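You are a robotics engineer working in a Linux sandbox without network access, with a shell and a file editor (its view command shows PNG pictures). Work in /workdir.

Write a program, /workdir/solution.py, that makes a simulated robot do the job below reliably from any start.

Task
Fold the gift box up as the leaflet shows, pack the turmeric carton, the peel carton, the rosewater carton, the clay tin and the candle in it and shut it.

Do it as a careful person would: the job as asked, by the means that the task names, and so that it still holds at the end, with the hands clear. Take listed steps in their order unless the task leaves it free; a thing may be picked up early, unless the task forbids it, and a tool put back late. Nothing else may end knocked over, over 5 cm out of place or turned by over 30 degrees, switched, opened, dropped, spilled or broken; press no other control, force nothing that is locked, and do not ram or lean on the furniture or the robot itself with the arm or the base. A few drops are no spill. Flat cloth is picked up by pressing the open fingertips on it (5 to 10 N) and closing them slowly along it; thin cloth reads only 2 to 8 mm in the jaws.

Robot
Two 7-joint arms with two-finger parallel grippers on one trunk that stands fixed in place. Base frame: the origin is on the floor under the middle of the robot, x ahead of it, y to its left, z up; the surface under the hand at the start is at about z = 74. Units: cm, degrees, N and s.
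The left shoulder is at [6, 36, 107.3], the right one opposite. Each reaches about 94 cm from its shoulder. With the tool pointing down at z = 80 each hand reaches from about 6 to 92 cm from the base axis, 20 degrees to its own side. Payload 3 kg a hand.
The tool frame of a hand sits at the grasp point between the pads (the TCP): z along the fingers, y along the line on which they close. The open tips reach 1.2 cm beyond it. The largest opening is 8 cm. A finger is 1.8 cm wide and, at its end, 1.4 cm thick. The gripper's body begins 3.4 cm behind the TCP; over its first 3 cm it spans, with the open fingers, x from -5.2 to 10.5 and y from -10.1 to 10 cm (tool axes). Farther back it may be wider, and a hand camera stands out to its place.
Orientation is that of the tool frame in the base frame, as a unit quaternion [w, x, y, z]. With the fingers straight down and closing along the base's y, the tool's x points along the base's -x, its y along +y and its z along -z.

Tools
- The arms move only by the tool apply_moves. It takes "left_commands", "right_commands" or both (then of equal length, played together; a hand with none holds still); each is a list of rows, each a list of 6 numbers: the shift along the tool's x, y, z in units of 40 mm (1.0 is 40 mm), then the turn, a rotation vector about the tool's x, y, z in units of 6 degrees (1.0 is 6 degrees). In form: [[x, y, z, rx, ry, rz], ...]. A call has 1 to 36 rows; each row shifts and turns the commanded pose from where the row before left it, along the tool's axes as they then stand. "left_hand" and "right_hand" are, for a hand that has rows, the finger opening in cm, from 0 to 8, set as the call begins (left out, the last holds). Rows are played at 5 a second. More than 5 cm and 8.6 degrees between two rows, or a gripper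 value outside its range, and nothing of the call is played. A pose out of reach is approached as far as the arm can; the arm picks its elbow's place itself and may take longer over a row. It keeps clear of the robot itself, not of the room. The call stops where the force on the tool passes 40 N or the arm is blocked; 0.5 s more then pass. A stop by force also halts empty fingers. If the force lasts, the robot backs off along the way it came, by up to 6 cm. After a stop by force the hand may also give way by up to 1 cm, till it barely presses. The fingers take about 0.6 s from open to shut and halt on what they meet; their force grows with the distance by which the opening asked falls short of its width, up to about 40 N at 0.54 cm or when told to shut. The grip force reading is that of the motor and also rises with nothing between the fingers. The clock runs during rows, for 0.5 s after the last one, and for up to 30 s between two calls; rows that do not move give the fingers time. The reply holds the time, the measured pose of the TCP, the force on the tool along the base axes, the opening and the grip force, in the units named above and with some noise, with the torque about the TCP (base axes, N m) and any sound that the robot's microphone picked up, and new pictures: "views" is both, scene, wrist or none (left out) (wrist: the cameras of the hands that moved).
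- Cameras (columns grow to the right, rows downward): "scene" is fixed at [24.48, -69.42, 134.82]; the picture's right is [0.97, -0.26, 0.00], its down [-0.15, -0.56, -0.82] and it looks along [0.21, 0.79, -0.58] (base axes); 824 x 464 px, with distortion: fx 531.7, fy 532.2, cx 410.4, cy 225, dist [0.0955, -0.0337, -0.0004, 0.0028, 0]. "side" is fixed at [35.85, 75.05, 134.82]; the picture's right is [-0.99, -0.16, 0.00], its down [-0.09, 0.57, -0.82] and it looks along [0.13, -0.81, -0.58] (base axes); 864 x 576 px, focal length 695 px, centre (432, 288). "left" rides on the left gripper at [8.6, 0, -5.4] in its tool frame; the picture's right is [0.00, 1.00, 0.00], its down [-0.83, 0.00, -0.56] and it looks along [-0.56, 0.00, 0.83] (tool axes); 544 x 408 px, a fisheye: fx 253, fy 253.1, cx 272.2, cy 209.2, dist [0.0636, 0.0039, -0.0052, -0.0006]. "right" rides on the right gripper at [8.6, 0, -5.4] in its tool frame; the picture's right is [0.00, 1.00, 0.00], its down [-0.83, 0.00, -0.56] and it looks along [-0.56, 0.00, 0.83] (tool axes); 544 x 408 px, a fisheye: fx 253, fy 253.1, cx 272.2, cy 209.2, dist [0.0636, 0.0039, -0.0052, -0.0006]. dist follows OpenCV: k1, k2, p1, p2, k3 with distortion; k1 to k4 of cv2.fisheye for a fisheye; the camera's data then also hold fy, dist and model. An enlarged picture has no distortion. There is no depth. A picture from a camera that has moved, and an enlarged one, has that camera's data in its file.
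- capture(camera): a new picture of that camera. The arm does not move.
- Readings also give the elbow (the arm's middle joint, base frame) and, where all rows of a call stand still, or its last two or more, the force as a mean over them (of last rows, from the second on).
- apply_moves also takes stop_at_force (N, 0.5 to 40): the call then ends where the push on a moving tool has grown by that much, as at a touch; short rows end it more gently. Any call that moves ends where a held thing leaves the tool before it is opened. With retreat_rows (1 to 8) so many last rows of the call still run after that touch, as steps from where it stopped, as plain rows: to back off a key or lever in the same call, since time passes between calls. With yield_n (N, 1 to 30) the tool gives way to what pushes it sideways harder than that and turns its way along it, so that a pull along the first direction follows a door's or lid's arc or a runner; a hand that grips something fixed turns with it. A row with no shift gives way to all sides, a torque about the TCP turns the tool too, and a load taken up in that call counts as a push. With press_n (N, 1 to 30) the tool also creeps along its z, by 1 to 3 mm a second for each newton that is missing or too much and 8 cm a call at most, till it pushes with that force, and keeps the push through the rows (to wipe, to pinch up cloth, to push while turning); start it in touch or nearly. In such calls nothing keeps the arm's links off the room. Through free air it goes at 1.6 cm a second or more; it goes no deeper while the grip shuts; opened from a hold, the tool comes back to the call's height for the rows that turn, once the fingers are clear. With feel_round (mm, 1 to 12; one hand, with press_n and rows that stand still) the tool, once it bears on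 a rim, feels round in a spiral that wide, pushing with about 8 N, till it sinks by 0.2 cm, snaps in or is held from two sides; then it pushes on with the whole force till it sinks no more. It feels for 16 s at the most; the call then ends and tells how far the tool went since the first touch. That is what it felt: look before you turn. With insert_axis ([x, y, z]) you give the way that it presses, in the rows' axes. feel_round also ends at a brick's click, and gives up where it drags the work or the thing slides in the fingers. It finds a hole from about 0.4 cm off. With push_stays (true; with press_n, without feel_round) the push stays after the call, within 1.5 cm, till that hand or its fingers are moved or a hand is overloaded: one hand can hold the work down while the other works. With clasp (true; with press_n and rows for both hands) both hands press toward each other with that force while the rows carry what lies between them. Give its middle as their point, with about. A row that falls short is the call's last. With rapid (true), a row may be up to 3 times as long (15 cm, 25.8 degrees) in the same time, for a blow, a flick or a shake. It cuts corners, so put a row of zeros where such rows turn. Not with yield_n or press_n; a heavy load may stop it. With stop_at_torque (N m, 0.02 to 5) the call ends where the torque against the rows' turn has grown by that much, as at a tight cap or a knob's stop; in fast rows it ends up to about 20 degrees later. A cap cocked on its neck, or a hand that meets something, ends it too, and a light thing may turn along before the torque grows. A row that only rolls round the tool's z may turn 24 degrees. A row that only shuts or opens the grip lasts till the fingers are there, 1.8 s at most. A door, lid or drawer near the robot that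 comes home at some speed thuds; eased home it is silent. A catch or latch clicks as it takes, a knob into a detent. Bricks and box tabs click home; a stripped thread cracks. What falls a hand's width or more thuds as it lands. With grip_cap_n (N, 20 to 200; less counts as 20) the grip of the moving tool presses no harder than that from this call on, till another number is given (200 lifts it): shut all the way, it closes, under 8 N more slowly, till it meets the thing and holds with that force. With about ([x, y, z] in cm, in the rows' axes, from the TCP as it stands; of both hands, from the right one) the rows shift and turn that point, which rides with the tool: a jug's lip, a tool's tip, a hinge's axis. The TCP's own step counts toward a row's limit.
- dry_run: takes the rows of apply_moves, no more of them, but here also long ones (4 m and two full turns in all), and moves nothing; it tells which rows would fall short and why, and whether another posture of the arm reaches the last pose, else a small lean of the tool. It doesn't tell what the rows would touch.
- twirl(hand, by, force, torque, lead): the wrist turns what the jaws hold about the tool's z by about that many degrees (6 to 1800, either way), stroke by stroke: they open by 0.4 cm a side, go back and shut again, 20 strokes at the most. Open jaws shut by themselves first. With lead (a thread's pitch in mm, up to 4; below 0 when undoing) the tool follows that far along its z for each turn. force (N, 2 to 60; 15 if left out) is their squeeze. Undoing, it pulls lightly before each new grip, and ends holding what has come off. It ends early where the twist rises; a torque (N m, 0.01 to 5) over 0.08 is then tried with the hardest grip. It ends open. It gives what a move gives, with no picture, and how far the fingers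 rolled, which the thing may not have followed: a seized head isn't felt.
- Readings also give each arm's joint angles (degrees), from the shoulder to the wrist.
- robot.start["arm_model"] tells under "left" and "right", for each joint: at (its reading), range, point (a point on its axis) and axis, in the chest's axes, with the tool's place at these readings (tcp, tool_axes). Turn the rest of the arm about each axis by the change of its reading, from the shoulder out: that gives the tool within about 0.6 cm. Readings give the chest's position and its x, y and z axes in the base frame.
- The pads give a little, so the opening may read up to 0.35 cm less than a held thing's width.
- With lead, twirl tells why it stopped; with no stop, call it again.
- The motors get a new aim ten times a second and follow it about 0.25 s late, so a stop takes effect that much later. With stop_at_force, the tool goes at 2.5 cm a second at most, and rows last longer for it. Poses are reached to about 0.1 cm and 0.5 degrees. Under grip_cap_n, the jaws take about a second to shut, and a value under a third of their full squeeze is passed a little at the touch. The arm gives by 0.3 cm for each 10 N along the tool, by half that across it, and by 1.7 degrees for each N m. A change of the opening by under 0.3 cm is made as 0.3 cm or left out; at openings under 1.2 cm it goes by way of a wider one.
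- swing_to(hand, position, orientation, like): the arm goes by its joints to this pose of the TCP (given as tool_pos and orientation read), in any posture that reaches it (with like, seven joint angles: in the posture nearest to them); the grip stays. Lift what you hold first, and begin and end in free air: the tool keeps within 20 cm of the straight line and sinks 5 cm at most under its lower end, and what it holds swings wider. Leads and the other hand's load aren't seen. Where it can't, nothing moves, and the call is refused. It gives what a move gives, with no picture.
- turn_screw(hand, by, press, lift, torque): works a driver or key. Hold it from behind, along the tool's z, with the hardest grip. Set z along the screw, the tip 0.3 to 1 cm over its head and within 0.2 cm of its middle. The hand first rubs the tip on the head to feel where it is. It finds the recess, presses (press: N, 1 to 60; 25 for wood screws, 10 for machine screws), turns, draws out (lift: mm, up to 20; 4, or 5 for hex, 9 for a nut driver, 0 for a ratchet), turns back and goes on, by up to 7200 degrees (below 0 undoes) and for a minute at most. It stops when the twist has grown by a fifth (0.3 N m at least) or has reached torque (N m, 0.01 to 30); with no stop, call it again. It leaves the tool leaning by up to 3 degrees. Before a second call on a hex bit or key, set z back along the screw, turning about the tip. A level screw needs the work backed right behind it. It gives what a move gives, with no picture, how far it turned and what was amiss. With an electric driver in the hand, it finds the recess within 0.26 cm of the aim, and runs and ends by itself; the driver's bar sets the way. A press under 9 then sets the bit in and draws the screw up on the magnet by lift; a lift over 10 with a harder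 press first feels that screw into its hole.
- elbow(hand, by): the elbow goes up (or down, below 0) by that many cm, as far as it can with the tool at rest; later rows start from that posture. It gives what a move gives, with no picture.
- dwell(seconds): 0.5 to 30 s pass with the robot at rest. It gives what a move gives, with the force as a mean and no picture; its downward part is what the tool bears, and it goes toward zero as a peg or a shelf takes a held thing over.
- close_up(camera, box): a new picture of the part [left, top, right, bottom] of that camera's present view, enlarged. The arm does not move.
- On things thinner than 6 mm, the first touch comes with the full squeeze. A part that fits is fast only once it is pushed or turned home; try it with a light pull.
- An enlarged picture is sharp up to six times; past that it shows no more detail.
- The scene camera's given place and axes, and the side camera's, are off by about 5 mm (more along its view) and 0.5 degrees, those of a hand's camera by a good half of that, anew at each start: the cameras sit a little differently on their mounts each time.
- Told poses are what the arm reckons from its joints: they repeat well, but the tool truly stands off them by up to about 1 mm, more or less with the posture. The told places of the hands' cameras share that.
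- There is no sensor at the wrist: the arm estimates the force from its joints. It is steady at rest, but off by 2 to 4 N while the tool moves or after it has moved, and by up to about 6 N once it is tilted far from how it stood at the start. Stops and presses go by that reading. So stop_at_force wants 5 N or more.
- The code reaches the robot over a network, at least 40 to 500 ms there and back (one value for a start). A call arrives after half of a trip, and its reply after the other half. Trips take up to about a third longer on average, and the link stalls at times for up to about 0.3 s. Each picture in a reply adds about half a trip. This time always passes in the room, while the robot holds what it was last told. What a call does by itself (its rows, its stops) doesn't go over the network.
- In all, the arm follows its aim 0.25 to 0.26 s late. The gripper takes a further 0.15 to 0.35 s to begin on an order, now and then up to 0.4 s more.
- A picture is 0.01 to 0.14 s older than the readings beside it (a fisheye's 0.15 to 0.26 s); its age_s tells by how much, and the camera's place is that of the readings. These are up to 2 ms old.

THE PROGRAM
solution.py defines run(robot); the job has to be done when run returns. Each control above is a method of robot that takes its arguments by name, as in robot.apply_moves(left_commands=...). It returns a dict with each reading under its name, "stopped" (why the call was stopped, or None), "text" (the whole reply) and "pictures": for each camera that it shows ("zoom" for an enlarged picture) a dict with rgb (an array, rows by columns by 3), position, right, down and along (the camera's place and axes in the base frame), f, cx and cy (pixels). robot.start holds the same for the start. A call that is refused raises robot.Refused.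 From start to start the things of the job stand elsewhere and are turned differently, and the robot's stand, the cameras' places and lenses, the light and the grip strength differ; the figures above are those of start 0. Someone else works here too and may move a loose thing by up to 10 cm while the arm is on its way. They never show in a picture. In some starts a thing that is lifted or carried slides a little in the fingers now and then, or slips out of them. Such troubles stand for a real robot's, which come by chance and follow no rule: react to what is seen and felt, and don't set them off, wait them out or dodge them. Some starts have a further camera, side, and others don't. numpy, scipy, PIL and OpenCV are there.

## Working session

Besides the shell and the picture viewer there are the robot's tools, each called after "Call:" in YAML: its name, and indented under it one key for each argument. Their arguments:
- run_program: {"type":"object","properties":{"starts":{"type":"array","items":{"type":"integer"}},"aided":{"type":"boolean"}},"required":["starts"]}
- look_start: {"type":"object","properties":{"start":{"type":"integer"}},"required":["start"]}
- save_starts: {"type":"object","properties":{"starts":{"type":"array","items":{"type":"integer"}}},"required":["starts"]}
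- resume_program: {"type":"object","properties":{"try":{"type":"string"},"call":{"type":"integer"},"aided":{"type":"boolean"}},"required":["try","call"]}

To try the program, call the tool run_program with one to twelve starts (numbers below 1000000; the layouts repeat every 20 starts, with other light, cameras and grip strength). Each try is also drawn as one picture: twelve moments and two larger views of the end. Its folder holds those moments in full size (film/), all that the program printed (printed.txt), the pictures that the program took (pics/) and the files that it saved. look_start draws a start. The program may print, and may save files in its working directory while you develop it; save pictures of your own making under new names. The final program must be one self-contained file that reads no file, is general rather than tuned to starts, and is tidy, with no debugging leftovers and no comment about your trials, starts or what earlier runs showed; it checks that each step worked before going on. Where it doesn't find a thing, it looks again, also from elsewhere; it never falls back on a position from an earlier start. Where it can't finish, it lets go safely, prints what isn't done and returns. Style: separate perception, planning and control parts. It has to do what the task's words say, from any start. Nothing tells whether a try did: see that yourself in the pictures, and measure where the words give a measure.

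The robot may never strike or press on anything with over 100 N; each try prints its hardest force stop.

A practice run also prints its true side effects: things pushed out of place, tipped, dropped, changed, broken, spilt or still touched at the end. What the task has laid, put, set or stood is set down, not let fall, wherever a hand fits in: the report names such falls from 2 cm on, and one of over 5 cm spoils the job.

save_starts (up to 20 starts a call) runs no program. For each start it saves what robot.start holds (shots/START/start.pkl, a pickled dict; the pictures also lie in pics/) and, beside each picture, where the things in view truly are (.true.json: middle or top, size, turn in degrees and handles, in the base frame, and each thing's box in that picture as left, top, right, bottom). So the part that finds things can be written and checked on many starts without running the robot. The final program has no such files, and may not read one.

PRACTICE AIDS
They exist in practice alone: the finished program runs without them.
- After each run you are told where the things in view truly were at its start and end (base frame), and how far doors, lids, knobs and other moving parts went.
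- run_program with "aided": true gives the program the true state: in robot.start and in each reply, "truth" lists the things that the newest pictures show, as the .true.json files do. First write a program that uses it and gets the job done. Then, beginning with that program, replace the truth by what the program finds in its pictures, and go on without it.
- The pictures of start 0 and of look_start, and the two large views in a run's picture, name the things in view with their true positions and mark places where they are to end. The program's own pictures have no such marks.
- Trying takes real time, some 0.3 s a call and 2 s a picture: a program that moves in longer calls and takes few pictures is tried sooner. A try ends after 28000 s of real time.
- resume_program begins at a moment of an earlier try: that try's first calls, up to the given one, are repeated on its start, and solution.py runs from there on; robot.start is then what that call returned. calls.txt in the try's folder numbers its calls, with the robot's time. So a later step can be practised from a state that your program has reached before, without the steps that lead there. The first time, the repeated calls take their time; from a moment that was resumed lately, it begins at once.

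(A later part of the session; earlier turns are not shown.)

```bash
cd /workdir && cat src/c_plan.py src/d_arms.py
```

```text
# ======================================================================= planning
# A pose is a pair of TCP position and orientation matrix; a path is a list of poses.

BASE = Frame(0, 0, 0)
FOLDING_PLACE = Frame(40.7, -1.5, -6)  # both hands reach all round the flat blank
LID_PLACE = Frame(35, -1, -6)  # the far end of the lid is within reach
CLOSING_PLACE = Frame(45, 2, -18)  # the left hand can brace while the right one shuts
ELBOWS_OUT = 65  # keeps the forearms apart while both hands work on the box
CRAMPED = 33.5  # nearer than this to its shoulder, a hand reaches the table only if it leans
GRIP_HEIGHT = 0.65  # of the fingertips above a thing's foot, so that the palm clears the walls


def shifted(pose, shift):
    return pose[0] + shift, pose[1]


def backed_off(pose, distance):
    return shifted(pose, -distance * pose[1][:, 2])


def turned(pose, about, axis, deg):
    R = turn(axis, deg)
    return about + R @ (pose[0] - about), R @ pose[1]


def between(a, b, step):
    """Evenly spaced points from a (left out) to b."""
    a, b = np.array(a, float), np.array(b, float)
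    return list(np.linspace(a, b, max(1, math.ceil(np.linalg.norm(b - a) / step)) + 1)[1:])


def hand_boxes(opening):
    """The hand as boxes (x, y, z from and to) in the tool frame."""
    half = opening / 2
    return np.array([
        [-1.9, 1.9, -10.1, 10.1, -8, -3.4], [-4.2, 4.2, -10.1, 10.1, -15, -8], [-5, 5, -5, 5, -30, -15],
        [-5.2, -1.9, -1.6, 1.6, -8.2, -4.6], [7.6, 11, -1.3, 1.3, -8.4, -5], [2, 8, -0.5, 0.5, -9.8, -6.8],
        [-0.9, 0.9, half, half + 1.4, -0.6, 1.2], [-0.9, 0.9, -half - 1.4, -half, -0.6, 1.2],
        [-1.1, 1.1, half, half + 2.6, -3.4, -0.6], [-1.1, 1.1, -half - 2.6, -half, -3.4, -0.6]])


def clearance(pose, boxes, points):
    """Least distance between boxes that ride on the tool and points."""
    local = (points - pose[0]) @ pose[1]
    gaps = np.maximum(np.maximum(boxes[:, ::2] - local[:, None], local[:, None] - boxes[:, 1::2]), 0)
    return math.sqrt((gaps**2).sum(2).min(initial=1e4))


def wrist_heading(s, R):
    """Where the hand's camera stands: 0 toward the robot, 90 outward, 180 away from it."""
    x = Rotation.align_vectors([-UP], [R[:, 2]])[0].apply(R[:, 0])
    return wrap(math.degrees(math.atan2(s * x[1], -x[0])) - 90) + 90


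def camera_side(s, heading):
    return np.array([-cos(heading), s * sin(heading), 0])


def blend(s, first, last, share):
    """Orientation between two others, turning the way that the wrist can."""
    heading = wrist_heading(s, first) * (1 - share) + wrist_heading(s, last) * share
    fingers = first[:, 2] * (1 - share) + last[:, 2] * share
    return Rotation.align_vectors([unit(fingers)], [-UP])[0].as_matrix() @ axes(-UP, camera_side(s, heading))


def route(s, start, goal, boxes, obstacles, lowest=9):
    """Path that goes up, across at the least height that clears the obstacles, and down."""
    twist = abs(wrist_heading(s, start[1]) - wrist_heading(s, goal[1]))
    count = max(1, math.ceil(twist / 8), math.ceil(np.linalg.norm(goal[0][:2] - start[0][:2]) / 4))
    shares = np.linspace(0, 1, count + 1)
    orientations = [start[1]] + [blend(s, start[1], goal[1], share) for share in shares[1:-1]] + [goal[1]]
    for height in np.arange(lowest, 30, 2.5):
        ends = [np.array([*pose[0][:2], max(pose[0][2], TABLE_Z + height)]) for pose in (start, goal)]
        across = [(ends[0] + (ends[1] - ends[0]) * share, R) for share, R in zip(shares, orientations)]
        if all(clearance(pose, boxes, obstacles) > 1.0 for pose in across):
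            break
    return across + [goal]


def posture(swivel, heading):
    """Rough joint angles of an arm whose elbow is swung outward by an angle, for a heading of its wrist."""
    if swivel == 0:
        return [22, -10, 0, 147, 0, 45, 20 - heading]
    return [-80, swivel, 105, 148, -swivel, 20 + 0.65 * swivel, 18 + 0.9 * swivel - heading]


def viewpoint(s, x, y, height, heading=90, tilt=0):
    """Pose from which a hand's camera looks down and toward the fingers' side."""
    camera = camera_side(s, heading)
    return BASE.tool((x, y, height), lean(camera, tilt), np.cross(camera, UP), camera, (0, 0, 0))


def box_viewpoint(box, s, u=4):
    x, y, _ = box.world((u, 0, 0))
    return viewpoint(s, x, y + s * 16, 23, tilt=12)


# ---- moving the blank and the things


def blank_way(box, goal, most=180, gain=1.0):
    """Frames that take the flat blank toward a goal, turning it about its middle by at most so much."""
    middle, twist = np.array([6.0, 0, 0]), wrap(goal.heading - box.heading)
    shift = goal.world(middle) - box.world(middle) - (2 * U if abs(twist) > most else 0)
    twist = np.clip(twist, -most, most)
    shares = np.linspace(0, gain, math.ceil(max(abs(twist) / 6, np.linalg.norm(shift) / 2)) + 2)
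    return [Frame(*(box.world(middle) + shift * share - turn(UP, box.heading + twist * share) @ middle)[:2],
                  box.heading + twist * share) for share in shares]


def drag_paths(way, depth=0.1):
    """The shut fingers of both hands press on the blank, 26 cm apart, and take it along a way."""
    heading = way[0].heading + wrap(way[-1].heading - way[0].heading) / 2
    spots = {s: (4.5 - 2 * cos(heading) + math.copysign(13, s * sin(heading)), 0, CARD - depth) for s in HAND}
    return {s: [BASE.tool(BASE.local(frame.world(spots[s])), lean(s * V, 12), U, s * V) for frame in way] for s in HAND}


def drag_standby(s, pose):
    """Above a pose of the drag and toward the hand's own side, as far as its shoulder leaves room."""
    x, y, _ = pose[0]
    return shifted(pose, 7 * UP + s * V * max(0, min(x - 27, 20) - s * y))


def work_area(blank, box):
    """Points of the table that the blank and the hands will need."""
    def patch(frame, us, vs):
        return frame.world([(u, v, 0) for u in np.arange(*us) for v in np.arange(*vs)])

    swept = [frame.world(blank.flat) for frame in blank_way(box, FOLDING_PLACE)]
    return np.vstack(swept + [patch(FOLDING_PLACE, (-20, 32), (-15, 15.5)), patch(LID_PLACE, (-9, 34), (-13, 13.5)),
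                              patch(CLOSING_PLACE, (-9, 6), (-10, 10.5)), patch(CLOSING_PLACE, (6, 28), (-16, 16.5))])


def parking_place(eyes, thing, grip):
    """The nearest roomy spot of bare table outside the work area, on the thing's own side."""
    place, obstacles, x, y = eyes.things[thing], eyes.obstacles(thing), Eyes.GRID[..., 0], Eyes.GRID[..., 1]
    work = Eyes.distances(work_area(eyes.blank, eyes.box))
    edge = ndimage.distance_transform_edt(eyes.bare | (Eyes.distances(thing_corners(thing, place)) < 2.5))
    neighbour = Eyes.distances(np.vstack([thing_corners(*entry) for entry in eyes.things.items() if entry[0] != thing]))
    allowed = (x >= 28) & (x <= 64) & (shoulder_distance(x, y) > CRAMPED + 1) & (y * side_of(place) > -4)
    radius = thing.width / 2 if thing.round else math.hypot(thing.length, thing.width) / 2
    for room in (1, 0.8, 0.6):
        spots = Eyes.GRID[allowed & (work >= radius + 1.5 + room) & (edge >= 4.5 * room) & (neighbour >= 7.5 * room)]
        for spot in sorted(spots, key=lambda spot: np.linalg.norm(spot - place.origin)):
            if clearance(shifted(grip, spot - place.origin), hand_boxes(8), obstacles) > room:
                return Frame(*spot[:2], place.heading)
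    raise Failed(f"there is no free place for the {thing.name}")


def side_of(place):
    return 1 if place.y > 0 else -1


def shoulder_distance(x, y):
    return np.hypot(x - 6, np.abs(y) - 36)


def grip_poses(place, heading, tilt=0):
    """Poses that close the fingers across a heading of a frame, with the camera on either side."""
    along, across, _ = turn(UP, heading).T
    return [place.tool((0, 0, GRIP_HEIGHT), lean(along, tilt), across, way * along) for way in (1, -1)]


def best_grip(s, thing, place, obstacles, parking=False):
    """The roomiest way to take a thing: its pose, the width gripped and the room that the hand has.

    For parking, a carton may also be taken by its ends, and the hand may lean away from the shoulder.
    """
    widths = dict.fromkeys(range(0, 180, 15) if thing.round else [0], thing.width)
    if parking and not thing.round:
        widths[90] = thing.length
    rated = []
    for heading, width in widths.items():
        for tilt in (0, 15, -15, 28, -28) if parking else [0]:
            for pose in grip_poses(place, heading, tilt):
                twist = abs(wrist_heading(s, pose[1]) - 50)
                room = clearance(pose, hand_boxes(width + 1.4), obstacles)
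                cramp = max(0, CRAMPED + 1 - shoulder_distance(*backed_off(pose, 21)[0][:2]))
                rating = min(room, 1.5) - twist / 300 - 0.2 * (width - thing.width) - abs(tilt) / 100 - 0.15 * cramp
                if twist < 125:
                    rated.append((rating, pose, width, room))
    return max(rated, key=lambda entry: entry[0])[1:]


def slot_of(box, thing):
    u, v, heading = thing.slot
    return Frame(*box.world((u, v, 0))[:2], box.heading + heading, TABLE_Z + CARD)


def slot_grip(s, slot):
    """The hand's pose at a slot, with its camera away from the lid."""
    return min(grip_poses(slot, 0), key=lambda pose: abs(wrist_heading(s, pose[1]) - 45))


# ---- folding


def finger_press(box, s, u, v, depth):
    """One finger of the open hand, leaning outward, presses on the flat card."""
    return box.tool((u, v, CARD - depth), lean(s * V, 15) - U * sin(5.5), -U, s * V, (0.9, -5.35, 1.2))


def fist_press(box, s, u, v, depth):
    """The shut fingers press on the flat card."""
    return box.tool((u, v, CARD - depth), lean(s * V, 10), U, s * V)


class Flap:
    """A side or a wing: a panel that lies flat, with its crease along u, and is folded inward."""

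    OPENING = 6.5

    def __init__(self, box, s, u, v, width):
        self.box, self.out, self.width = box, s * V, width
        self.crease = np.array([u, s * v, 0.0])

    def pad(self, reach, z, angle=0):
        """The pad of the outer finger at a distance from the crease."""
        tilt = math.degrees(0.33 / self.OPENING) + 8 * max(0, angle - 28) / 26
        return self.box.tool(self.crease + self.out * reach + UP * z, lean(self.out, tilt), self.out, -U,
                             (0, self.OPENING / 2, 1.2))

    def bite(self, depth):
        """The pad on the table, aimed this far past the free edge."""
        return self.pad(self.width - depth, -0.05)

    def approach(self, depth):
        """Down to the table beside the free edge, and in against that edge."""
        down = [self.pad(self.width + 0.5, z) for z in (0.7, 0.3, 0.1)]
        return down + [self.bite(past) for past in np.linspace(-0.5, depth, 11)]

    def stroke(self, top, depth):
        """The pad drags the edge up by friction."""
        return [self.pad((self.width - depth + np.interp(a, [25, 55], [0, 0.2])) * cos(a),
                         (self.width - 0.25) * sin(a), a) for a in np.arange(2, top + 0.1, 2)]

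    def release(self, top):
        """Level off the edge, so that it isn't dragged down again."""
        z, beside = (self.width - 0.25) * sin(top), self.width + 0.6
        spots = between(((self.width - 0.7) * cos(top), z), (beside, z), 0.5) + [(beside, z)] * 2
        return [self.pad(*spot) for spot in spots]

    def knuckle(self, reach, z):
        """The inner face of the shut fingers at a distance from the crease."""
        return self.box.tool(self.crease + self.out * reach + UP * z, lean(self.out, 10), U, self.out, (-0.9, 0, 1.2))

    def pushed_to(self, angle):
        radius = self.width - 1.15
        return self.knuckle(radius * cos(angle) + 0.15 * sin(angle),
                            0.15 + radius * sin(angle) - 0.15 * cos(angle) + 0.3 * np.clip((angle - 150) / 30, 0, 1))

    def scoop(self):
        """Under the lifted edge and up to the upright."""
        return [self.knuckle(self.width * cos(a) + 0.15 * sin(a) - 0.25, max(0.6, self.width * sin(a) - 0.9))
                for a in np.arange(20, 75, 7)]


def ear_pose(box, s, end, angle, wall=84, height=2.5):
    """The fingers astride an ear (end -1: front, +1: back) of a side that stands at the angle wall."""
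    rise, inward = s * V * cos(wall) + UP * sin(wall), -s * V * sin(wall) + UP * cos(wall)
    along, across = end * U * cos(angle) + inward * sin(angle), inward * cos(angle) - end * U * sin(angle)
    point = np.array([end * EAR_U, s * HALF_V, CARD / 2]) + rise * height + along * (4.5 if end < 0 else 4.1)
    return box.tool(point, -rise, across, -along)


def side_grip(box, s, angle, height):
    """The fingers astride a side, near its back end."""
    rise, inward = s * V * cos(angle) + UP * sin(angle), -s * V * sin(angle) + UP * cos(angle)
    return box.tool(np.array([4.3, s * HALF_V, CARD / 2]) + rise * height, -rise * cos(20) - U * sin(20), inward, U)


def front_grip(box, s, height):
    """The fingers astride the finished front wall."""
    return box.tool((-7.1, s * 1.0, height), lean(s * V, 18), U, s * V)


class FrontWall:
    """Poses for rolling the front wall over the ears; x and z count from its crease."""

    OPENING = 4.2

    def __init__(self, box, s):
        self.box, self.s = box, s

    @staticmethod
    def along(angle):
        return np.array([-cos(angle), sin(angle)])

    def contact(self, wall, bend, tilt):
        """Where a leaning fingertip bears on the inner wall, which stands at bend to the front wall."""
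        angle = wall + bend
        knee = 4.86 * self.along(wall) + 0.15 * self.along(angle - 90)
        if angle < 90 - tilt:
            return knee + 5.5 * self.along(angle) - 1.3 * self.along(90 - tilt)
        return knee + 4.2 * self.along(angle) + (0, np.interp(angle, [160, 180], [0, 0.35]))

    def pose(self, x, z, tilt, along):
        return self.box.tool((x - HALF_U, self.s * 4.0, CARD / 2 + z), lean(-U, tilt), U, self.s * V, (0, along, 1.2))

    def pad(self, x, z):
        """The trailing pad of the open hand, as a ramp under the free edge."""
        return self.pose(x + 0.1, z, 24, -4)

    def lift(self, wall):
        return self.pad(*self.contact(wall, 0, 24))

    def push(self, x, z, opening=OPENING):
        """The back of the leading finger at a point."""
        return self.pose(x, z, 15, opening / 2 + 1.35)

    def roll(self, wall, bend, gap=0):
        return self.push(*(self.contact(wall, bend, 15) + gap * self.along(max(0, wall + bend - 90))))

    def clamp(self, z, opening, tilt=0):
        """The pad of the trailing finger on the wall's outside."""
        return self.pose(-0.15, z, tilt, -opening / 2)


class Lid:
    """Poses on the chain of back wall, lid and flap, whose creases stand at back, lid and flap degrees."""

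    def __init__(self, box, s, v):
        self.box, self.s, self.v = box, s, s * v

    @staticmethod
    def along(angle):
        return np.array([cos(angle), sin(angle)])

    @staticmethod
    def outward(angle):
        return np.array([sin(angle), -cos(angle)])

    def creases(self, back, lid):
        """Where the lid's and the flap's creases lie, as (u, z)."""
        first = np.array([HALF_U, CARD / 2]) + BACK_HEIGHT * self.along(back)
        return first, first + LID_LENGTH * self.along(back + lid)

    def rear_pad(self, point, tilt):
        """The tip of the open hand's far pad at (u, z), the wrist leaning toward the lid's side."""
        return self.box.tool((point[0], self.v, point[1]), lean(U, tilt), U, self.s * V, (0, 4, 1.2))

    def behind(self, edge, tilt, depth):
        """The far pad reaches this deep past an edge."""
        return self.rear_pad(edge - depth * np.array([sin(tilt), cos(tilt)]), tilt)

    def lift_by_flap(self, back, lid):
        angle = back + lid
        tilt = np.interp(angle, [10, 58, 85, 102], [16, 32, 25, 0])
        crease = self.creases(back, lid)[1] + 0.15 * self.outward(angle)
        if angle < 90 - tilt:
            return self.behind(crease + 3.92 * self.along(angle), tilt, np.interp(angle, [5, 58], [1.9, 1.1]))
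        return self.rear_pad(crease + np.interp(angle, [58, 100], [2.8, 1.5]) * self.along(angle), tilt)

    def flap_grip(self, back, lid, flap, opening=0.0):
        """The fingers astride the flap; while they are open, the far pad bears on it."""
        angle = back + lid + flap
        point = self.creases(back, lid)[1] + 1.5 * self.along(angle) - max(0, opening / 2 - 0.15) * self.outward(angle)
        down = lean(U, 90 - angle)
        return self.box.tool((point[0], self.v, point[1]), down * cos(15) - self.s * V * sin(15),
                             np.cross(down, V), self.s * V)

    def on_lid(self, back, lid, radius, tilt):
        angle = back + lid
        return self.rear_pad(self.creases(back, lid)[0] + radius * self.along(angle) + 0.15 * self.outward(angle), tilt)

    def swing(self, back, lid):
        """The far pad pushes the lid over from behind."""
        angle = back + lid
        tilt = np.interp(angle, [95, 125, 150], [22, 10, 0])
        if angle < 90 - tilt:
            return self.behind(self.creases(back, lid)[1] + 0.15 * self.outward(angle), tilt, 1.3)
        return self.on_lid(back, lid, np.interp(angle, [68, 100, 125], [12.48, 11.5, 9.5]), tilt)

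    def tuck(self, back, angle, flap):
        """The far pad holds the lid at an angle to the table while the near one bends the flap in."""
        first, second = self.creases(back, angle - back)
        near = second + 2.3 * self.along(angle + flap) + 0.15 * self.outward(angle + flap)
        face = first + 0.15 * self.outward(angle)
        depth = (near - face) @ self.outward(angle)
        far = face + ((near - face) @ self.along(angle) - math.sqrt(64 - depth**2)) * self.along(angle)
        return self.rear_pad(far, math.degrees(math.asin((near[1] - far[1]) / 8)))


def brace_pose(box, s, depth):
    """One finger, leaning well outward, presses on the top edge of a side."""
    return box.tool((-4.5, s * 8.3, 5.0 - depth), lean(s * V, 28) + U * sin(12), U * cos(5) - s * V * sin(5), s * V,
                    (-0.5, 4, 1.2))


# ======================================================================== control

SLIPPED = "the held thing left the tool"


class Arms:
    """Plays paths on the two arms and keeps their readings."""

    def __init__(self, robot):
        self.robot, self.reading = robot, robot.start
        self.aim = {s: self.pose(s) for s in HAND}
        self.load = None  # the thing that is being carried
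        self.clicks = 0

    def pose(self, s):
        w, x, y, z = self.reading[HAND[s] + "_orientation"]
        return np.array(self.reading[HAND[s] + "_tool_pos"], float), Rotation.from_quat([x, y, z, w]).as_matrix()

    def opening(self, s):
        return self.reading[HAND[s] + "_opening"]

    def give(self, s):
        """How far the tool has given way from its aim."""
        return self.pose(s)[0] - self.aim[s][0]

    def divide(self, paths, step, twist):
        """Cut the hands' paths into equally many rows that are no longer than step and twist."""
        rows = {s: [self.aim[s]] for s in paths}
        for k in range(max(map(len, paths.values()))):
            legs = {}
            for s, path in paths.items():
                (start, first), (end, last) = rows[s][-1], path[min(k, len(path) - 1)]
                legs[s] = start, end - start, first, rotation_vector(first.T @ last)
            count = max(math.ceil(max(np.linalg.norm(shift) / step, np.linalg.norm(spin) / twist, 1) - 1e-6)
                        for _, shift, _, spin in legs.values())
            for s, (start, shift, first, spin) in legs.items():
                rows[s] += [(start + shift * share, first @ cv2.Rodrigues(np.radians(spin * share))[0])
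                            for share in np.arange(1, count + 1) / count]
        return {s: poses[1:] for s, poses in rows.items()}

    def play(self, poses, **options):
        """Send one call; returns what went wrong in it, if anything."""
        for s in poses:
            rows = zip([self.aim[s]] + poses[s], poses[s])
            options[HAND[s] + "_commands"] = [
                [*((b[0] - a[0]) @ a[1] / 4).tolist(), *(rotation_vector(a[1].T @ b[1]) / 6).tolist()] for a, b in rows]
            self.aim[s] = poses[s][-1]
        self.reading = self.robot.apply_moves(**options)
        self.clicks += self.reading["text"].count("click")
        stopped, short = self.reading["stopped"], re.search("out of reach.*", self.reading["text"])
        for s in HAND if stopped else poses if short else ():
            self.aim[s] = self.pose(s)
        return stopped or short and short[0]

    def move_both(self, paths, openings=(), step=3.0, twist=7.0, rest=0, feeling=False, **options):
        """Play paths together. A stop is a failure, unless feeling for it; then it is returned."""
        poses = {s: rows + [rows[-1]] * rest for s, rows in self.divide(paths, step, twist).items()}
        fingers = {HAND[s] + "_hand": float(np.clip(opening, 0, 8)) for s, opening in dict(openings).items()}
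        while any(poses.values()):
            held = {s: [self.aim[s]] for s in HAND}
            trouble = self.play({s: rows[:36] for s, rows in poses.items()}, **fingers, **options)
            if trouble and SLIPPED in trouble and not self.load:  # card that slides between the fingers
                row = int(re.search(r"row (\d+)", trouble)[1]) if "row" in trouble else 1
                poses = self.divide({**held, **{s: rows[row - 1:] for s, rows in poses.items()}}, step, twist)
            elif trouble and not feeling:
                raise Failed(f"a move was cut short ({trouble})")
            elif trouble:
                return trouble
            else:
                poses = {s: rows[36:] for s, rows in poses.items()}
            fingers = {}
        return None

    def move(self, s, path, opening=None, **options):
        return self.move_both({s: path}, {} if opening is None else {s: opening}, **options)

    def grip(self, s, force=200):
        """Shut the fingers where they are; returns the width of what they hold."""
        self.move(s, [self.aim[s]], 0, rest=6, grip_cap_n=force)
        return self.opening(s)

    def swivel(self, s, angle):
        """Swing the elbow outward by an angle from the upright; the hand must be in free air."""
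        position, R = self.aim[s]
        like, joints = posture(angle, wrist_heading(s, R)), self.reading[HAND[s] + "_joint angles"]
        if abs(joints[2] - like[2]) < 25 and (angle == 0 or abs(joints[1] - like[1]) < 6):
            return
        if position[2] < TABLE_Z + 21:
            position = np.array([*position[:2], TABLE_Z + 23])
            self.move(s, [(position, R)])
        with contextlib.suppress(self.robot.Refused):
            self.reading = self.robot.swing_to(hand=HAND[s], position=position.tolist(), like=like,
                                               orientation=np.roll(Rotation.from_matrix(R).as_quat(), 1).tolist())

    def wait(self, seconds):
        self.reading = self.robot.dwell(seconds=seconds)
```

```bash
cd /workdir && cat src/e_job.py
```

```text
class Job:
    """The steps of the task. Each looks at its result and raises Failed if it didn't work."""

    def __init__(self, robot):
        self.robot = robot
        self.arms, self.eyes = Arms(robot), Eyes(robot)
        self.packed = set()

    # ---- getting about and looking

    def travel(self, goals, openings=(), lowest=9, rest=1):
        """Bring hands to poses by way of free air."""
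        arms, obstacles, paths = self.arms, self.eyes.obstacles(self.arms.load), {}
        for s, goal in goals.items():
            boxes = hand_boxes(max(arms.opening(s), dict(openings).get(s, 0)))
            if arms.load:
                boxes = np.vstack([boxes, [-3.1, 3.1, -3.1, 3.1, 0, 1.2 + GRIP_HEIGHT]])
            paths[s] = route(s, arms.aim[s], goal, boxes, obstacles, lowest)
        arms.move_both(paths, openings, step=2.5 if arms.load else 4.2, twist=8.3, rest=rest)
        for s, goal in goals.items():
            if np.linalg.norm(arms.give(s)) > 0.15:
                arms.aim[s] = arms.pose(s)
                arms.move(s, [goal], rest=2)
                if np.linalg.norm(arms.give(s)) > 0.3:
                    raise Failed(f"the {HAND[s]} hand did not reach its place")

    def reach(self, s, goal, opening=None, **options):
        self.travel({s: goal}, {} if opening is None else {s: opening}, **options)

    def views_from(self, goals):
        self.travel(goals, dict.fromkeys(goals, 8), rest=2)
        return [self.eyes.view(s) for s in goals]

    def spread_elbows(self):
        for s in HAND:
            self.arms.swivel(s, ELBOWS_OUT)

    def look_at_box(self, shapes=({},), u=4):
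        """Lift both hands and measure the box, from other places if need be."""
        rounds = [{s: box_viewpoint(self.eyes.box, s, u) for s in HAND}]
        rounds += [{s: viewpoint(s, x, s * y, 32) for s in HAND} for x, y in ((45, 20), (52, 16))]
        for goals in rounds:
            try:
                views = self.views_from(goals)
                self.eyes.follow_box(views, shapes)
                self.eyes.follow_things(views)
                return
            except Failed:
                self.let_go()
        raise Failed("the box was not found again")

    def check_box_stayed(self, s):
        if not self.eyes.box_stayed(self.eyes.view(s)):
            raise Failed("the box has been moved")

    def let_go(self):
        """Open the fingers a little and draw both hands back from whatever they touch."""
        arms = self.arms
        for s in HAND:
            pose = arms.pose(s)
            if pose[0][2] > TABLE_Z + 20:
                continue
            blocked = arms.move(s, [pose] * 4 + [backed_off(pose, 5)], arms.opening(s) + 1.5, step=1, feeling=True)
            if blocked and "body" in blocked:
                arms.move(s, [shifted(arms.aim[s], 6 * U - 3 * s * V + 2 * UP)], step=1, feeling=True)

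    def persist(self, action, done, look, what, tries=4):
        """Repeat an action and look at its result until that is as wanted."""
        reason = "it did not take"
        for _ in range(tries):
            if done():
                return
            try:
                action()
            except Failed as failure:
                reason = str(failure)
                self.let_go()
            look()
        if not done():
            raise Failed(f"{what}: {reason}")

    # ---- getting ready

    def survey(self):
        """Find the blank, the things and the bare table, and calibrate the cameras on the blank."""
        eyes, views = self.eyes, []
        rounds = [[(45, 26, 30, 90), (36, 20, 22, 10), (54, 20, 22, 170), (43, 14, 25, 90)],
                  [(40, 32, 26, 20), (56, 32, 26, 120)], [(45, 22, 38, 90)]]
        for places in rounds:
            for x, y, height, heading in places:
                views += self.views_from({s: viewpoint(s, x, s * y, height, heading) for s in HAND})
            if not eyes.find_blank(views):
                missing = ["flat blank"]
                continue
            missing = [thing.name for thing in THINGS if not eyes.find_thing(views, thing)]
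            if not missing:
                eyes.map_table(views)
                return
        raise Failed("not found: " + ", ".join(missing))

    def make_room(self, margin):
        """Set aside each thing that lies where the box or the hands will be."""
        eyes = self.eyes
        distance = Eyes.distances(work_area(eyes.blank, eyes.box))
        for thing in THINGS:
            def out_of_the_way():
                return distance[Eyes.distances(thing_corners(thing, eyes.things[thing])) == 0].min() > margin

            self.persist(lambda: self.set_aside(thing), out_of_the_way, lambda: self.search(thing),
                         f"setting the {thing.name} aside", 7)

    def place_blank(self):
        """Slide the flat blank to where the hands reach all round it."""
        arms, eyes = self.arms, self.eyes

        def in_place():
            shift, twist = eyes.box.offset(FOLDING_PLACE)
            return shift < 1.0 and twist < 2.5

        def slide():
            self.spread_elbows()
            paths = drag_paths(blank_way(eyes.box, FOLDING_PLACE, 50, 1.3))  # the card lags behind the fingers
            self.travel({s: drag_standby(s, paths[s][0]) for s in HAND}, dict.fromkeys(HAND, 0))
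            self.travel({s: shifted(paths[s][0], 3 * UP) for s in HAND}, lowest=5, rest=2)
            self.check_box_stayed(1)
            arms.move_both({s: [shifted(paths[s][0], UP), paths[s][0]] for s in HAND}, step=0.5, rest=1)
            arms.move_both(paths, step=0.5)
            arms.move_both({s: [shifted(paths[s][-1], 2 * UP)] for s in HAND}, step=0.7)
            eyes.expect(blank_way(eyes.box, FOLDING_PLACE, 50)[-1])
            self.travel({s: drag_standby(s, paths[s][-1]) for s in HAND}, lowest=5)

        def look():
            self.look_at_box()
            self.make_room(0)

        self.make_room(1)
        self.persist(slide, in_place, look, "placing the blank", 10)

    def clear_hand(self, s):
        pose = viewpoint(s, 44, s * 27, 23, tilt=10)
        if np.linalg.norm(self.arms.aim[s][0] - pose[0]) > 1:
            self.reach(s, pose)

    # ---- handling the things

    def search(self, thing):
        """Find a thing again: from the hand that is next to it, from above its last place, then all over the table."""
        last = self.eyes.things[thing]
        s = min(HAND, key=lambda side: np.linalg.norm(self.arms.aim[side][0] - last.origin))
        if self.eyes.find_thing([self.eyes.view(s)], thing):
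            return
        s = side_of(last)
        self.clear_hand(-s)
        self.arms.swivel(s, 0)
        rounds = [{s: viewpoint(s, np.clip(last.x, 40, 58), last.y + s * 3, 22)}]
        rounds += [{side: viewpoint(side, x, side * y, 28) for side in HAND} for x, y in ((45, 15), (41, 30), (56, 28))]
        for goals in rounds:
            if self.eyes.find_thing(self.views_from(goals), thing):
                return
        raise Failed(f"the {thing.name} was not found again")

    def pick(self, s, thing, parking):
        """Grip a thing after a close look at it; returns the width held."""
        arms, eyes = self.arms, self.eyes
        place = eyes.things[thing]
        self.clear_hand(-s)
        arms.swivel(s, 0)
        grip, width, _ = best_grip(s, thing, place, eyes.obstacles(thing), parking)
        self.reach(s, shifted(grip, 4 * UP), 8, rest=2)
        found, seen = eyes.find_thing([eyes.view(s)], thing), eyes.things[thing]
        twist = 0 if thing.round else wrap(seen.heading - place.heading, 180)
        if not found or place.offset(seen)[0] > 1.5 or abs(twist) > 20:
            raise Failed(f"the {thing.name} has been moved")
        grip = shifted(turned(grip, place.origin, UP, twist), seen.origin - place.origin)
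        arms.move(s, [shifted(grip, 2 * UP)], width + 1.4, step=0.8, rest=1)
        arms.move(s, [grip], step=0.5, stop_at_force=7)
        if abs(arms.grip(s, 20) - width) > 0.55:
            raise Failed(f"the {thing.name} was not between the fingers")
        return width

    @contextlib.contextmanager
    def holding(self, s, thing, parking=False):
        """Lift a thing for the time of a block, and put it back where it lay if the block fails."""
        arms, eyes = self.arms, self.eyes
        width = self.pick(s, thing, parking)
        origin = arms.aim[s]
        arms.load = thing
        try:
            arms.move(s, [shifted(origin, 2.6 * UP)], step=1)
            yield origin
        except Failed:
            if arms.load and abs(arms.grip(s, 20) - width) < 0.55:
                self.set_down(s, origin, leeway=np.inf)
            elif arms.load:
                eyes.things[thing] = Frame(*arms.aim[s][0][:2], 0)
            raise
        finally:
            arms.load = None

    def set_down(self, s, grip, leeway=0.7):
        """Carry the held thing to a pose of the hand and lower it till it stands; then let go of it."""
        arms = self.arms
        width = arms.opening(s)
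        self.reach(s, shifted(grip, max(2.6, 6.2 * self.eyes.in_box(grip[0])) * UP), lowest=4.4)
        stop = arms.move(s, [shifted(grip, -0.15 * UP)], step=0.4, rest=1, feeling=True, stop_at_force=6)
        pose = arms.aim[s]
        if pose[0][2] > grip[0][2] + leeway or arms.opening(s) < width - 0.55 or SLIPPED in (stop or ""):
            raise Failed(f"the {arms.load.name} did not come down in its place")
        arms.load = None
        arms.move(s, [pose] * 4 + [shifted(pose, 2.5 * UP), shifted(pose, 6.5 * UP)], width + 0.6, step=1.3)
        arms.move(s, [shifted(pose, 9 * UP)], 8, rest=2)

    def set_aside(self, thing):
        """One attempt to take a thing to a roomy spot outside the work area."""
        eyes = self.eyes
        place = eyes.things[thing]
        s = side_of(place)
        target = parking_place(eyes, thing, best_grip(s, thing, place, eyes.obstacles(thing), True)[0])
        with self.holding(s, thing, parking=True) as grip:
            self.set_down(s, shifted(grip, target.origin - eyes.things[thing].origin))
        eyes.things[thing] = target

    def put_in(self, thing):
        """One attempt to take a thing to its slot; it stays low till the box has been seen to be in place."""
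        eyes = self.eyes
        place = eyes.things[thing]
        s = side_of(place)
        awkward = best_grip(s, thing, place, eyes.obstacles(thing))[2] < 0.1
        if not eyes.in_box(place.origin) and (awkward or shoulder_distance(place.x, place.y) < CRAMPED):
            self.set_aside(thing)
            return
        self.packed.discard(thing)
        with self.holding(s, thing):
            if abs(eyes.box.local(place.origin)[1]) > 20:
                beside = eyes.box.world((-1, s * 19, 4.7)), slot_grip(s, slot_of(eyes.box, thing))[1]
                self.reach(s, beside, lowest=4.4)
            view = eyes.view(-s)
            if not eyes.box_stayed(view):
                eyes.follow_box([view])
            self.set_down(s, slot_grip(s, slot_of(eyes.box, thing)))
        eyes.things[thing] = slot_of(eyes.box, thing)
        self.packed.add(thing)

    # ---- folding

    def hold_down(self, s, pose_at, opening, depth):
        """Press the card on the table with a hand, once a look has shown it still in place."""
        self.reach(s, pose_at(-2.5), opening, rest=2)
        self.check_box_stayed(s)
        self.arms.move(s, [pose_at(0), pose_at(depth)], step=0.5, rest=1)

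    def lift_edge(self, s, flap):
        """Work a flat panel's edge up from the table in strokes of the pad, each pressing on it firmly."""
        arms, depth = self.arms, 0.6
        self.reach(s, flap.pad(flap.width + 0.5, 2), Flap.OPENING)
        for top in (22, 34, 54):
            arms.move(s, flap.approach(depth), step=0.6, rest=1)
            while arms.give(s) @ flap.box.R @ flap.out < 0.42 and depth < 1.15:
                depth += 0.15
                arms.move(s, [flap.bite(depth)], rest=1)
            arms.move(s, flap.stroke(top, depth))
            arms.move(s, flap.release(top))
        flap.crease -= flap.out * max(0, depth - 0.7)  # the box has yielded by that much

    def push_over(self, s, flap, angle, top, seconds):
        """Push a panel that stands at an angle over to top, and hold it there for its crease to set."""
        arms = self.arms
        if angle < 60:
            self.reach(s, flap.knuckle(flap.width + 0.9, 2.5), 0, lowest=5)
            arms.move(s, [flap.knuckle(flap.width + 0.7, 0.6)] + flap.scoop(), step=0.6)
        else:
            self.reach(s, flap.knuckle(flap.width * cos(min(angle, 85)) + 1.5, flap.width - 1.2), 0)
        arms.move(s, [flap.pushed_to(a) for a in np.linspace(80, top, math.ceil((top - 80) / 6) + 1)], step=0.6)
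        if seconds:
            arms.wait(seconds)
        arms.move(s, [flap.pushed_to(a) for a in np.arange(top, 80, -14)] + [flap.knuckle(2.2, 5.5)], step=1.2)

    def fold_flap(self, s, crease, u, v, width, hold_v, top, least):
        """Fold a side or a wing up, bending it far past the upright so that it springs back to there."""
        eyes = self.eyes

        def fold():
            nonlocal top
            box, angle = eyes.box, eyes.state[crease]
            flap = Flap(box, s, u, v, width)
            self.spread_elbows()
            self.hold_down(-s, lambda depth: finger_press(box, -s, u - 0.8, -s * hold_v, depth), 8, 1.0)
            if angle < 18:
                self.lift_edge(s, flap)
            elif angle > 60:
                top = min(top + 10, 178)
            self.push_over(s, flap, angle, top, 6)
            eyes.state[crease] = 90

        def look():
            ears = [panel[0] for panel in PANELS if panel[1] == crease]  # the table bends them back
            self.look_at_box([{crease: angle, **dict.fromkeys(ears, -25 if angle > 80 else 0)}
                              for angle in (91, 70, 45, 22, 0)], 0.5 * u + 2)

        self.persist(fold, lambda: eyes.state[crease] > least, look, f"folding the {crease}")

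    def fold_sides(self):
        for s in HAND:
            self.fold_flap(s, f"{HAND[s]} side", 0, HALF_V, SIDE_HEIGHT, 4.2, 155, 84)

    def fold_ear(self, s, end):
        arms, box = self.arms, self.eyes.box
        crease = f"{HAND[s]} {'front' if end < 0 else 'back'} ear"
        first = self.eyes.state[crease]
        self.reach(s, ear_pose(box, s, end, first, 88, 6.2), 5)
        arms.move(s, [ear_pose(box, s, end, first, 88)], step=1.3)
        angles = [first] * 2 + list(np.linspace(first, 152, math.ceil((152 - first) / 8.3) + 1))
        arms.move(s, [ear_pose(box, s, end, angle) for angle in angles], 0.6, twist=8.5)
        arms.wait(4)
        arms.move(s, [ear_pose(box, s, end, angle) for angle in np.linspace(144, 89, 8)], twist=8.5)
        held = arms.grip(s, 20) > 0.15
        arms.move(s, [ear_pose(box, s, end, 89, 90)], twist=3)
        arms.move(s, [ear_pose(box, s, end, 89, 90)] * 4 + [ear_pose(box, s, end, 89, 90, 7)], 2.5, step=1.5)
        if not held:
            raise Failed(f"the {crease} was not between the fingers")
        self.eyes.state[crease] = 89

    def fold_ears(self):
        eyes = self.eyes
        for s in HAND:
            ears = {1: f"{HAND[s]} back ear", -1: f"{HAND[s]} front ear"}

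            def fold():
                self.spread_elbows()
                self.hold_down(-s, lambda depth: fist_press(eyes.box, -s, 21.4, -s * 9.3, depth), 0, 0.6)
                for end, crease in ears.items():
                    if eyes.state[crease] < 70:
                        self.fold_ear(s, end)

            def look():
                self.look_at_box([{f"{HAND[s]} side": 90, ears[1]: back, ears[-1]: front}
                                  for back, front in ((89, 89), (89, -20), (-20, 89), (-20, -20))])

            self.persist(fold, lambda: all(eyes.state[crease] > 70 for crease in ears.values()), look,
                         f"folding the {HAND[s]} ears")

    def take_left_side(self):
        arms, box, side = self.arms, self.eyes.box, np.clip(self.eyes.state["left side"], 75, 92)
        self.reach(1, side_grip(box, 1, side, 6.8), 4, rest=2)
        self.check_box_stayed(1)
        arms.move(1, [side_grip(box, 1, side, 2.4)], step=1.4)
        arms.move(1, [side_grip(box, 1, side, 2.4)] + [side_grip(box, 1, 89, 2.4)] * 3, 1.2)
        if arms.grip(1) < 0.15:
            raise Failed("the left side was not between the fingers")
        arms.move(1, [side_grip(box, 1, 89, 1.9)], step=0.3)

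    def raise_front_wall(self):
        """The left hand tips the box, so that the right one gets under the wall's edge and lifts it."""
        arms, box = self.arms, self.eyes.box
        wall, angle = FrontWall(box, -1), self.eyes.state["front wall"]
        self.spread_elbows()
        self.take_left_side()
        held = arms.aim[1]

        def tipped(deg):
            return turned(held, box.world((HALF_U, 0, 0)), box.R @ V, deg)

        arms.move(1, [tipped(max(0, 8 - 0.4 * angle))], twist=2)
        self.reach(-1, wall.pad(-11.8, 2.5), 8)
        arms.move(-1, [wall.pad(-11.3, 0.7), wall.pad(-9.7, 0.7)], step=0.5)
        arms.move_both({-1: [wall.lift(14), wall.lift(17)], 1: [tipped(2), held]}, step=0.3, twist=1.5)
        arms.move(-1, [wall.lift(a) for a in range(20, 91, 5)], step=0.7)
        arms.move(-1, [wall.lift(a) for a in range(80, 49, -10)] + [wall.pad(-10, 7), wall.pad(-10, 11)], step=1.5)
        self.eyes.state["front wall"] = 45
        self.release(1)

    def roll_front_wall(self):
        """The left hand holds a side while the right one rolls the wall over the ears and locks its tabs."""
        arms, state = self.arms, self.eyes.state
        wall = FrontWall(self.eyes.box, -1)
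        angle, bend = state["front wall"], min(state["wall top"] + state["inner wall"], 90)
        self.spread_elbows()
        self.take_left_side()
        self.reach(-1, wall.roll(angle, bend, 1.8), wall.OPENING)
        arms.move(-1, [wall.roll(a, bend) for a in np.linspace(angle, 90, 9)], step=0.7)
        arms.move(-1, [wall.roll(90, b) for b in np.linspace(bend, 90, 10)], step=0.4)
        arms.move(-1, [wall.push(4.2, 4.6)], step=0.3)
        arms.move(-1, [wall.push(4.1, 4.6, 3)] * 5, 3, step=0.3)
        self.release(1)
        self.clear_hand(1)
        arms.move(-1, [wall.clamp(3, 3, 8), wall.clamp(1.9, 3)], step=0.3, twist=2)
        self.lock_front_wall(wall)

    def lock_front_wall(self, wall):
        """Squeeze the inner wall against the outer one, then work its tabs into their slots under the palm."""
        arms, clicks = self.arms, self.arms.clicks
        for height in (0.8, 0.65, 0.9, 0.65):
            arms.move(-1, [wall.clamp(1.9, 2.8)] * 4 + [wall.clamp(height, 2.8)], 2.8, step=0.4)
            arms.move(-1, [wall.clamp(height + 0.25, 1.0)] * 6, 0, step=0.3, grip_cap_n=200)
            if arms.opening(-1) < 1.1:
                break
        if not 0.7 < arms.opening(-1) < 1.1:
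            self.release(-1, 5)
            raise Failed("the inner wall did not come down")
        for depth in (0.1, 0.1, 0.2, 0.3, 0.4):
            arms.move(-1, [arms.aim[-1]] * 4 + [wall.clamp(-depth, 1.1)], 1.25, step=0.25, rest=3)
            if arms.clicks >= clicks + 2:
                arms.move(-1, [wall.clamp(0.9, 1.1)], step=0.4)
                self.release(-1)
                return
            arms.grip(-1)
        raise Failed("the tabs did not click into their slots")

    def release(self, s, wider=2.5):
        """Let go of a wall and draw the fingers off it."""
        pose = self.arms.pose(s)
        self.arms.move(s, [pose] * 4 + [backed_off(pose, 5.5)], self.arms.opening(s) + wider, step=1.6)

    def fold_front(self):
        eyes = self.eyes

        def look(*shapes):
            self.look_at_box([dict(zip(("front wall", "wall top", "inner wall"), shape)) for shape in shapes], 0)

        self.persist(self.raise_front_wall, lambda: eyes.state["front wall"] > 25,
                     lambda: look((45, 0, 0), (20, 0, 0), (0, 0, 0), (30, 25, 0)), "raising the front wall")
        self.persist(self.roll_front_wall, lambda: eyes.state["front wall"] > 80,
                     lambda: look((90, 82, 98), (50, 45, 45), (50, 45, 0), (45, 0, 0)), "locking the front wall")

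    def take_front_wall(self, s, height):
        box = self.eyes.box
        self.reach(s, front_grip(box, s, 7), 4, rest=2)
        self.check_box_stayed(s)
        self.arms.move(s, [front_grip(box, s, height)], step=1.5)
        if not 0.7 < self.arms.grip(s) < 1.3:
            raise Failed("the front wall was not between the fingers")

    def move_tray(self, goal):
        """Slide the box to a frame by its front wall."""
        arms, eyes = self.arms, self.eyes

        def in_place():
            shift, twist = eyes.box.offset(goal)
            return shift < 1.2 and twist < 3

        def slide():
            self.spread_elbows()
            self.take_front_wall(-1, 2.7)
            there = front_grip(goal, -1, 2.7)
            arms.move(-1, [shifted(arms.aim[-1], 0.2 * UP), shifted(there, 0.2 * UP), there], step=1, twist=3)
            eyes.expect(goal)
            self.release(-1)

        self.persist(slide, in_place, lambda: self.look_at_box(u=9), "moving the box")

    def fold_wings(self):
        for s in HAND:
            self.fold_flap(s, f"{HAND[s]} wing", 21.3, WING_V, WING_WIDTH, 5, 165, 89)

    def raise_back_wall(self):
        """Stand the back wall up by the flap's edge, then bend the flap while lowering the lid again."""
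        arms, box = self.arms, self.eyes.box
        lid, back = Lid(box, 1, 3), self.eyes.state["back wall"]
        self.spread_elbows()
        self.take_front_wall(-1, 2)
        held = arms.aim[-1]

        def tipped(deg):
            return turned(held, box.world((-7.55, 0, 0)), box.R @ V, -deg)

        if back < 15:
            self.reach(1, lid.rear_pad((31, 2.5), 16), 8)
            arms.move(1, [lid.rear_pad((31, 0.5), 16)], step=0.6)
            arms.move(-1, [tipped(4.6)], twist=1.5)
            arms.move(1, [lid.rear_pad((29.35, 0.5), 16)], step=0.5)
            arms.move_both({1: [lid.lift_by_flap(5, 3), lid.lift_by_flap(7, 4)], -1: [tipped(2.3), held]}, step=0.5)
            back = 10
        else:
            self.reach(1, shifted(lid.lift_by_flap(back, self.eyes.state["lid"]), box.R @ U * 1.5), 8)
        arms.move(1, [lid.lift_by_flap(b, min(12, b / 2)) for b in np.linspace(back, 90, 21)], step=1.7)
        arms.move(1, [lid.flap_grip(90, 12, 0, 8)], twist=4)
        for opening in (6, 4, 2):
            arms.move(1, [lid.flap_grip(90, 12, 0, opening)], opening, step=1.2)
        arms.move(1, [lid.flap_grip(90, 12, 0)] * 3, 0.6)
        if arms.grip(1, 20) < 0.15:
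            raise Failed("the flap was not between the fingers")
        arms.move(1, [lid.flap_grip(b, 15, np.interp(b, [10, 90], [101, 0])) for b in range(86, 9, -4)], rest=10)
        arms.move(1, [lid.flap_grip(b, 15, flap) for b, flap in np.linspace((10, 101), (33, 58), 8)])
        self.eyes.state.update({"back wall": 38, "lid": 3, "flap": 56})
        self.release(1)
        self.release(-1)

    def fold_back(self):
        eyes = self.eyes

        def look():
            self.look_at_box([{"back wall": back, "lid": lid, "flap": flap}
                              for back, lid, flap in ((38, 3, 56), (40, 3, 0), (20, 0, 0), (0, 0, 0))], 9)

        self.persist(self.raise_back_wall, lambda: eyes.state["back wall"] > 20 and eyes.state["flap"] > 35, look,
                     "folding the back wall and the flap")

    # ---- packing and shutting

    def pack(self, thing):
        eyes = self.eyes

        def in_slot():
            shift, twist = eyes.things[thing].offset(slot_of(eyes.box, thing))
            return thing in self.packed and shift < 0.5 and (thing.round or abs(wrap(twist, 180)) < 8)

        self.persist(lambda: self.put_in(thing), in_slot, lambda: self.search(thing), f"packing the {thing.name}", 9)

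    def check_contents(self):
        """See that the packed box stands ready to be shut, and that nothing is missing from it."""
        self.look_at_box(u=9)
        for thing in THINGS:
            if not self.eyes.in_box(self.eyes.things[thing].origin):
                self.pack(thing)
        self.move_tray(CLOSING_PLACE)

    def shut_lid(self):
        """The left hand braces the tray; the right one swings the lid over and tucks the flap in."""
        arms, box, state = self.arms, self.eyes.box, self.eyes.state
        lid, back, bend, flap = Lid(box, -1, -2.8), state["back wall"], state["lid"], state["flap"]
        self.spread_elbows()
        self.hold_down(1, lambda depth: brace_pose(box, 1, depth), 8, 1.05)
        first = lid.swing(back - 2, bend + 1)
        self.reach(-1, shifted(first, box.R @ U * 1.5), 8)
        swing = [(b, max(bend, 10)) for b in np.arange(back - 2, 88, 4)] + [(90, l) for l in np.arange(max(bend, 12), 65, 4)]
        arms.move(-1, [first] + [lid.swing(*angles) for angles in swing], step=1.5)
        arms.move(-1, [lid.tuck(89, 156, flap - 2)], step=0.5)
        tuck = [(86, 156, f) for f in np.arange(flap + 2, 81, 4)] + [
            (85, 156, 85), (85, 156, 90), (85, 157, 95), (85, 158, 101),
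            (86, 160, 101), (86, 162, 100), (86, 164, 97), (86, 166, 94), (86, 167.5, 92)]
        arms.move(-1, [lid.tuck(*angles) for angles in tuck], step=0.3)
        arms.move(-1, [lid.on_lid(87, 82, 7.6, 5)] + [lid.on_lid(88, l, 7.6, 7) for l in (84, 87, 90)], step=0.3, rest=1)
        arms.move(-1, [shifted(arms.aim[-1], 2 * UP)], step=0.4)
        arms.move(-1, [shifted(arms.aim[-1], 7 * UP)], step=1.5)
        state.update({"back wall": 88, "lid": 92, "flap": 88})

    def shut(self):
        eyes = self.eyes

        def is_shut():
            back, lid, flap = (eyes.state[crease] for crease in ("back wall", "lid", "flap"))
            return back > 80 and back + lid > 174 and flap > 75

        def look():
            self.look_at_box([{"back wall": back, "lid": lid, "flap": flap}
                              for back, lid, flap in ((88, 92, 88), (80, 75, 70), (55, 45, 58), (45, 25, 58), (38, 3, 56))])

        self.persist(self.shut_lid, is_shut, look, "shutting the lid")

    def withdraw(self):
        self.travel({s: viewpoint(s, 48, s * 26, 28) for s in HAND})
        for s in HAND:
            self.arms.swivel(s, 0)

    def steps(self):
        """The whole job in order, as pairs of a description and a function."""
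        return [
            ("find the blank and the things", self.survey),
            ("lay the blank ready", self.place_blank),
            ("fold the sides up", self.fold_sides),
            ("fold the ears in", self.fold_ears),
            ("roll and lock the front wall", self.fold_front),
            ("draw the box nearer", lambda: self.move_tray(LID_PLACE)),
            ("fold the wings", self.fold_wings),
            ("fold the back wall and the flap", self.fold_back),
            ("set the box ready for packing", lambda: self.move_tray(CLOSING_PLACE)),
            *[(f"pack the {thing.name}", lambda thing=thing: self.pack(thing)) for thing in THINGS],
            ("check the packed box", self.check_contents),
            ("shut the lid", self.shut),
            ("take the hands away", self.withdraw),
        ]


def run(robot):
    job = Job(robot)
    steps = job.steps()
    for number, (_, step) in enumerate(steps):
        try:
            step()
        except (Failed, robot.Refused) as failure:
            job.let_go()
            print(f"Stopped: {failure}. Not done: " + "; ".join(what for what, _ in steps[number:]))
            return
    print("The box is folded, packed and shut.")
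```

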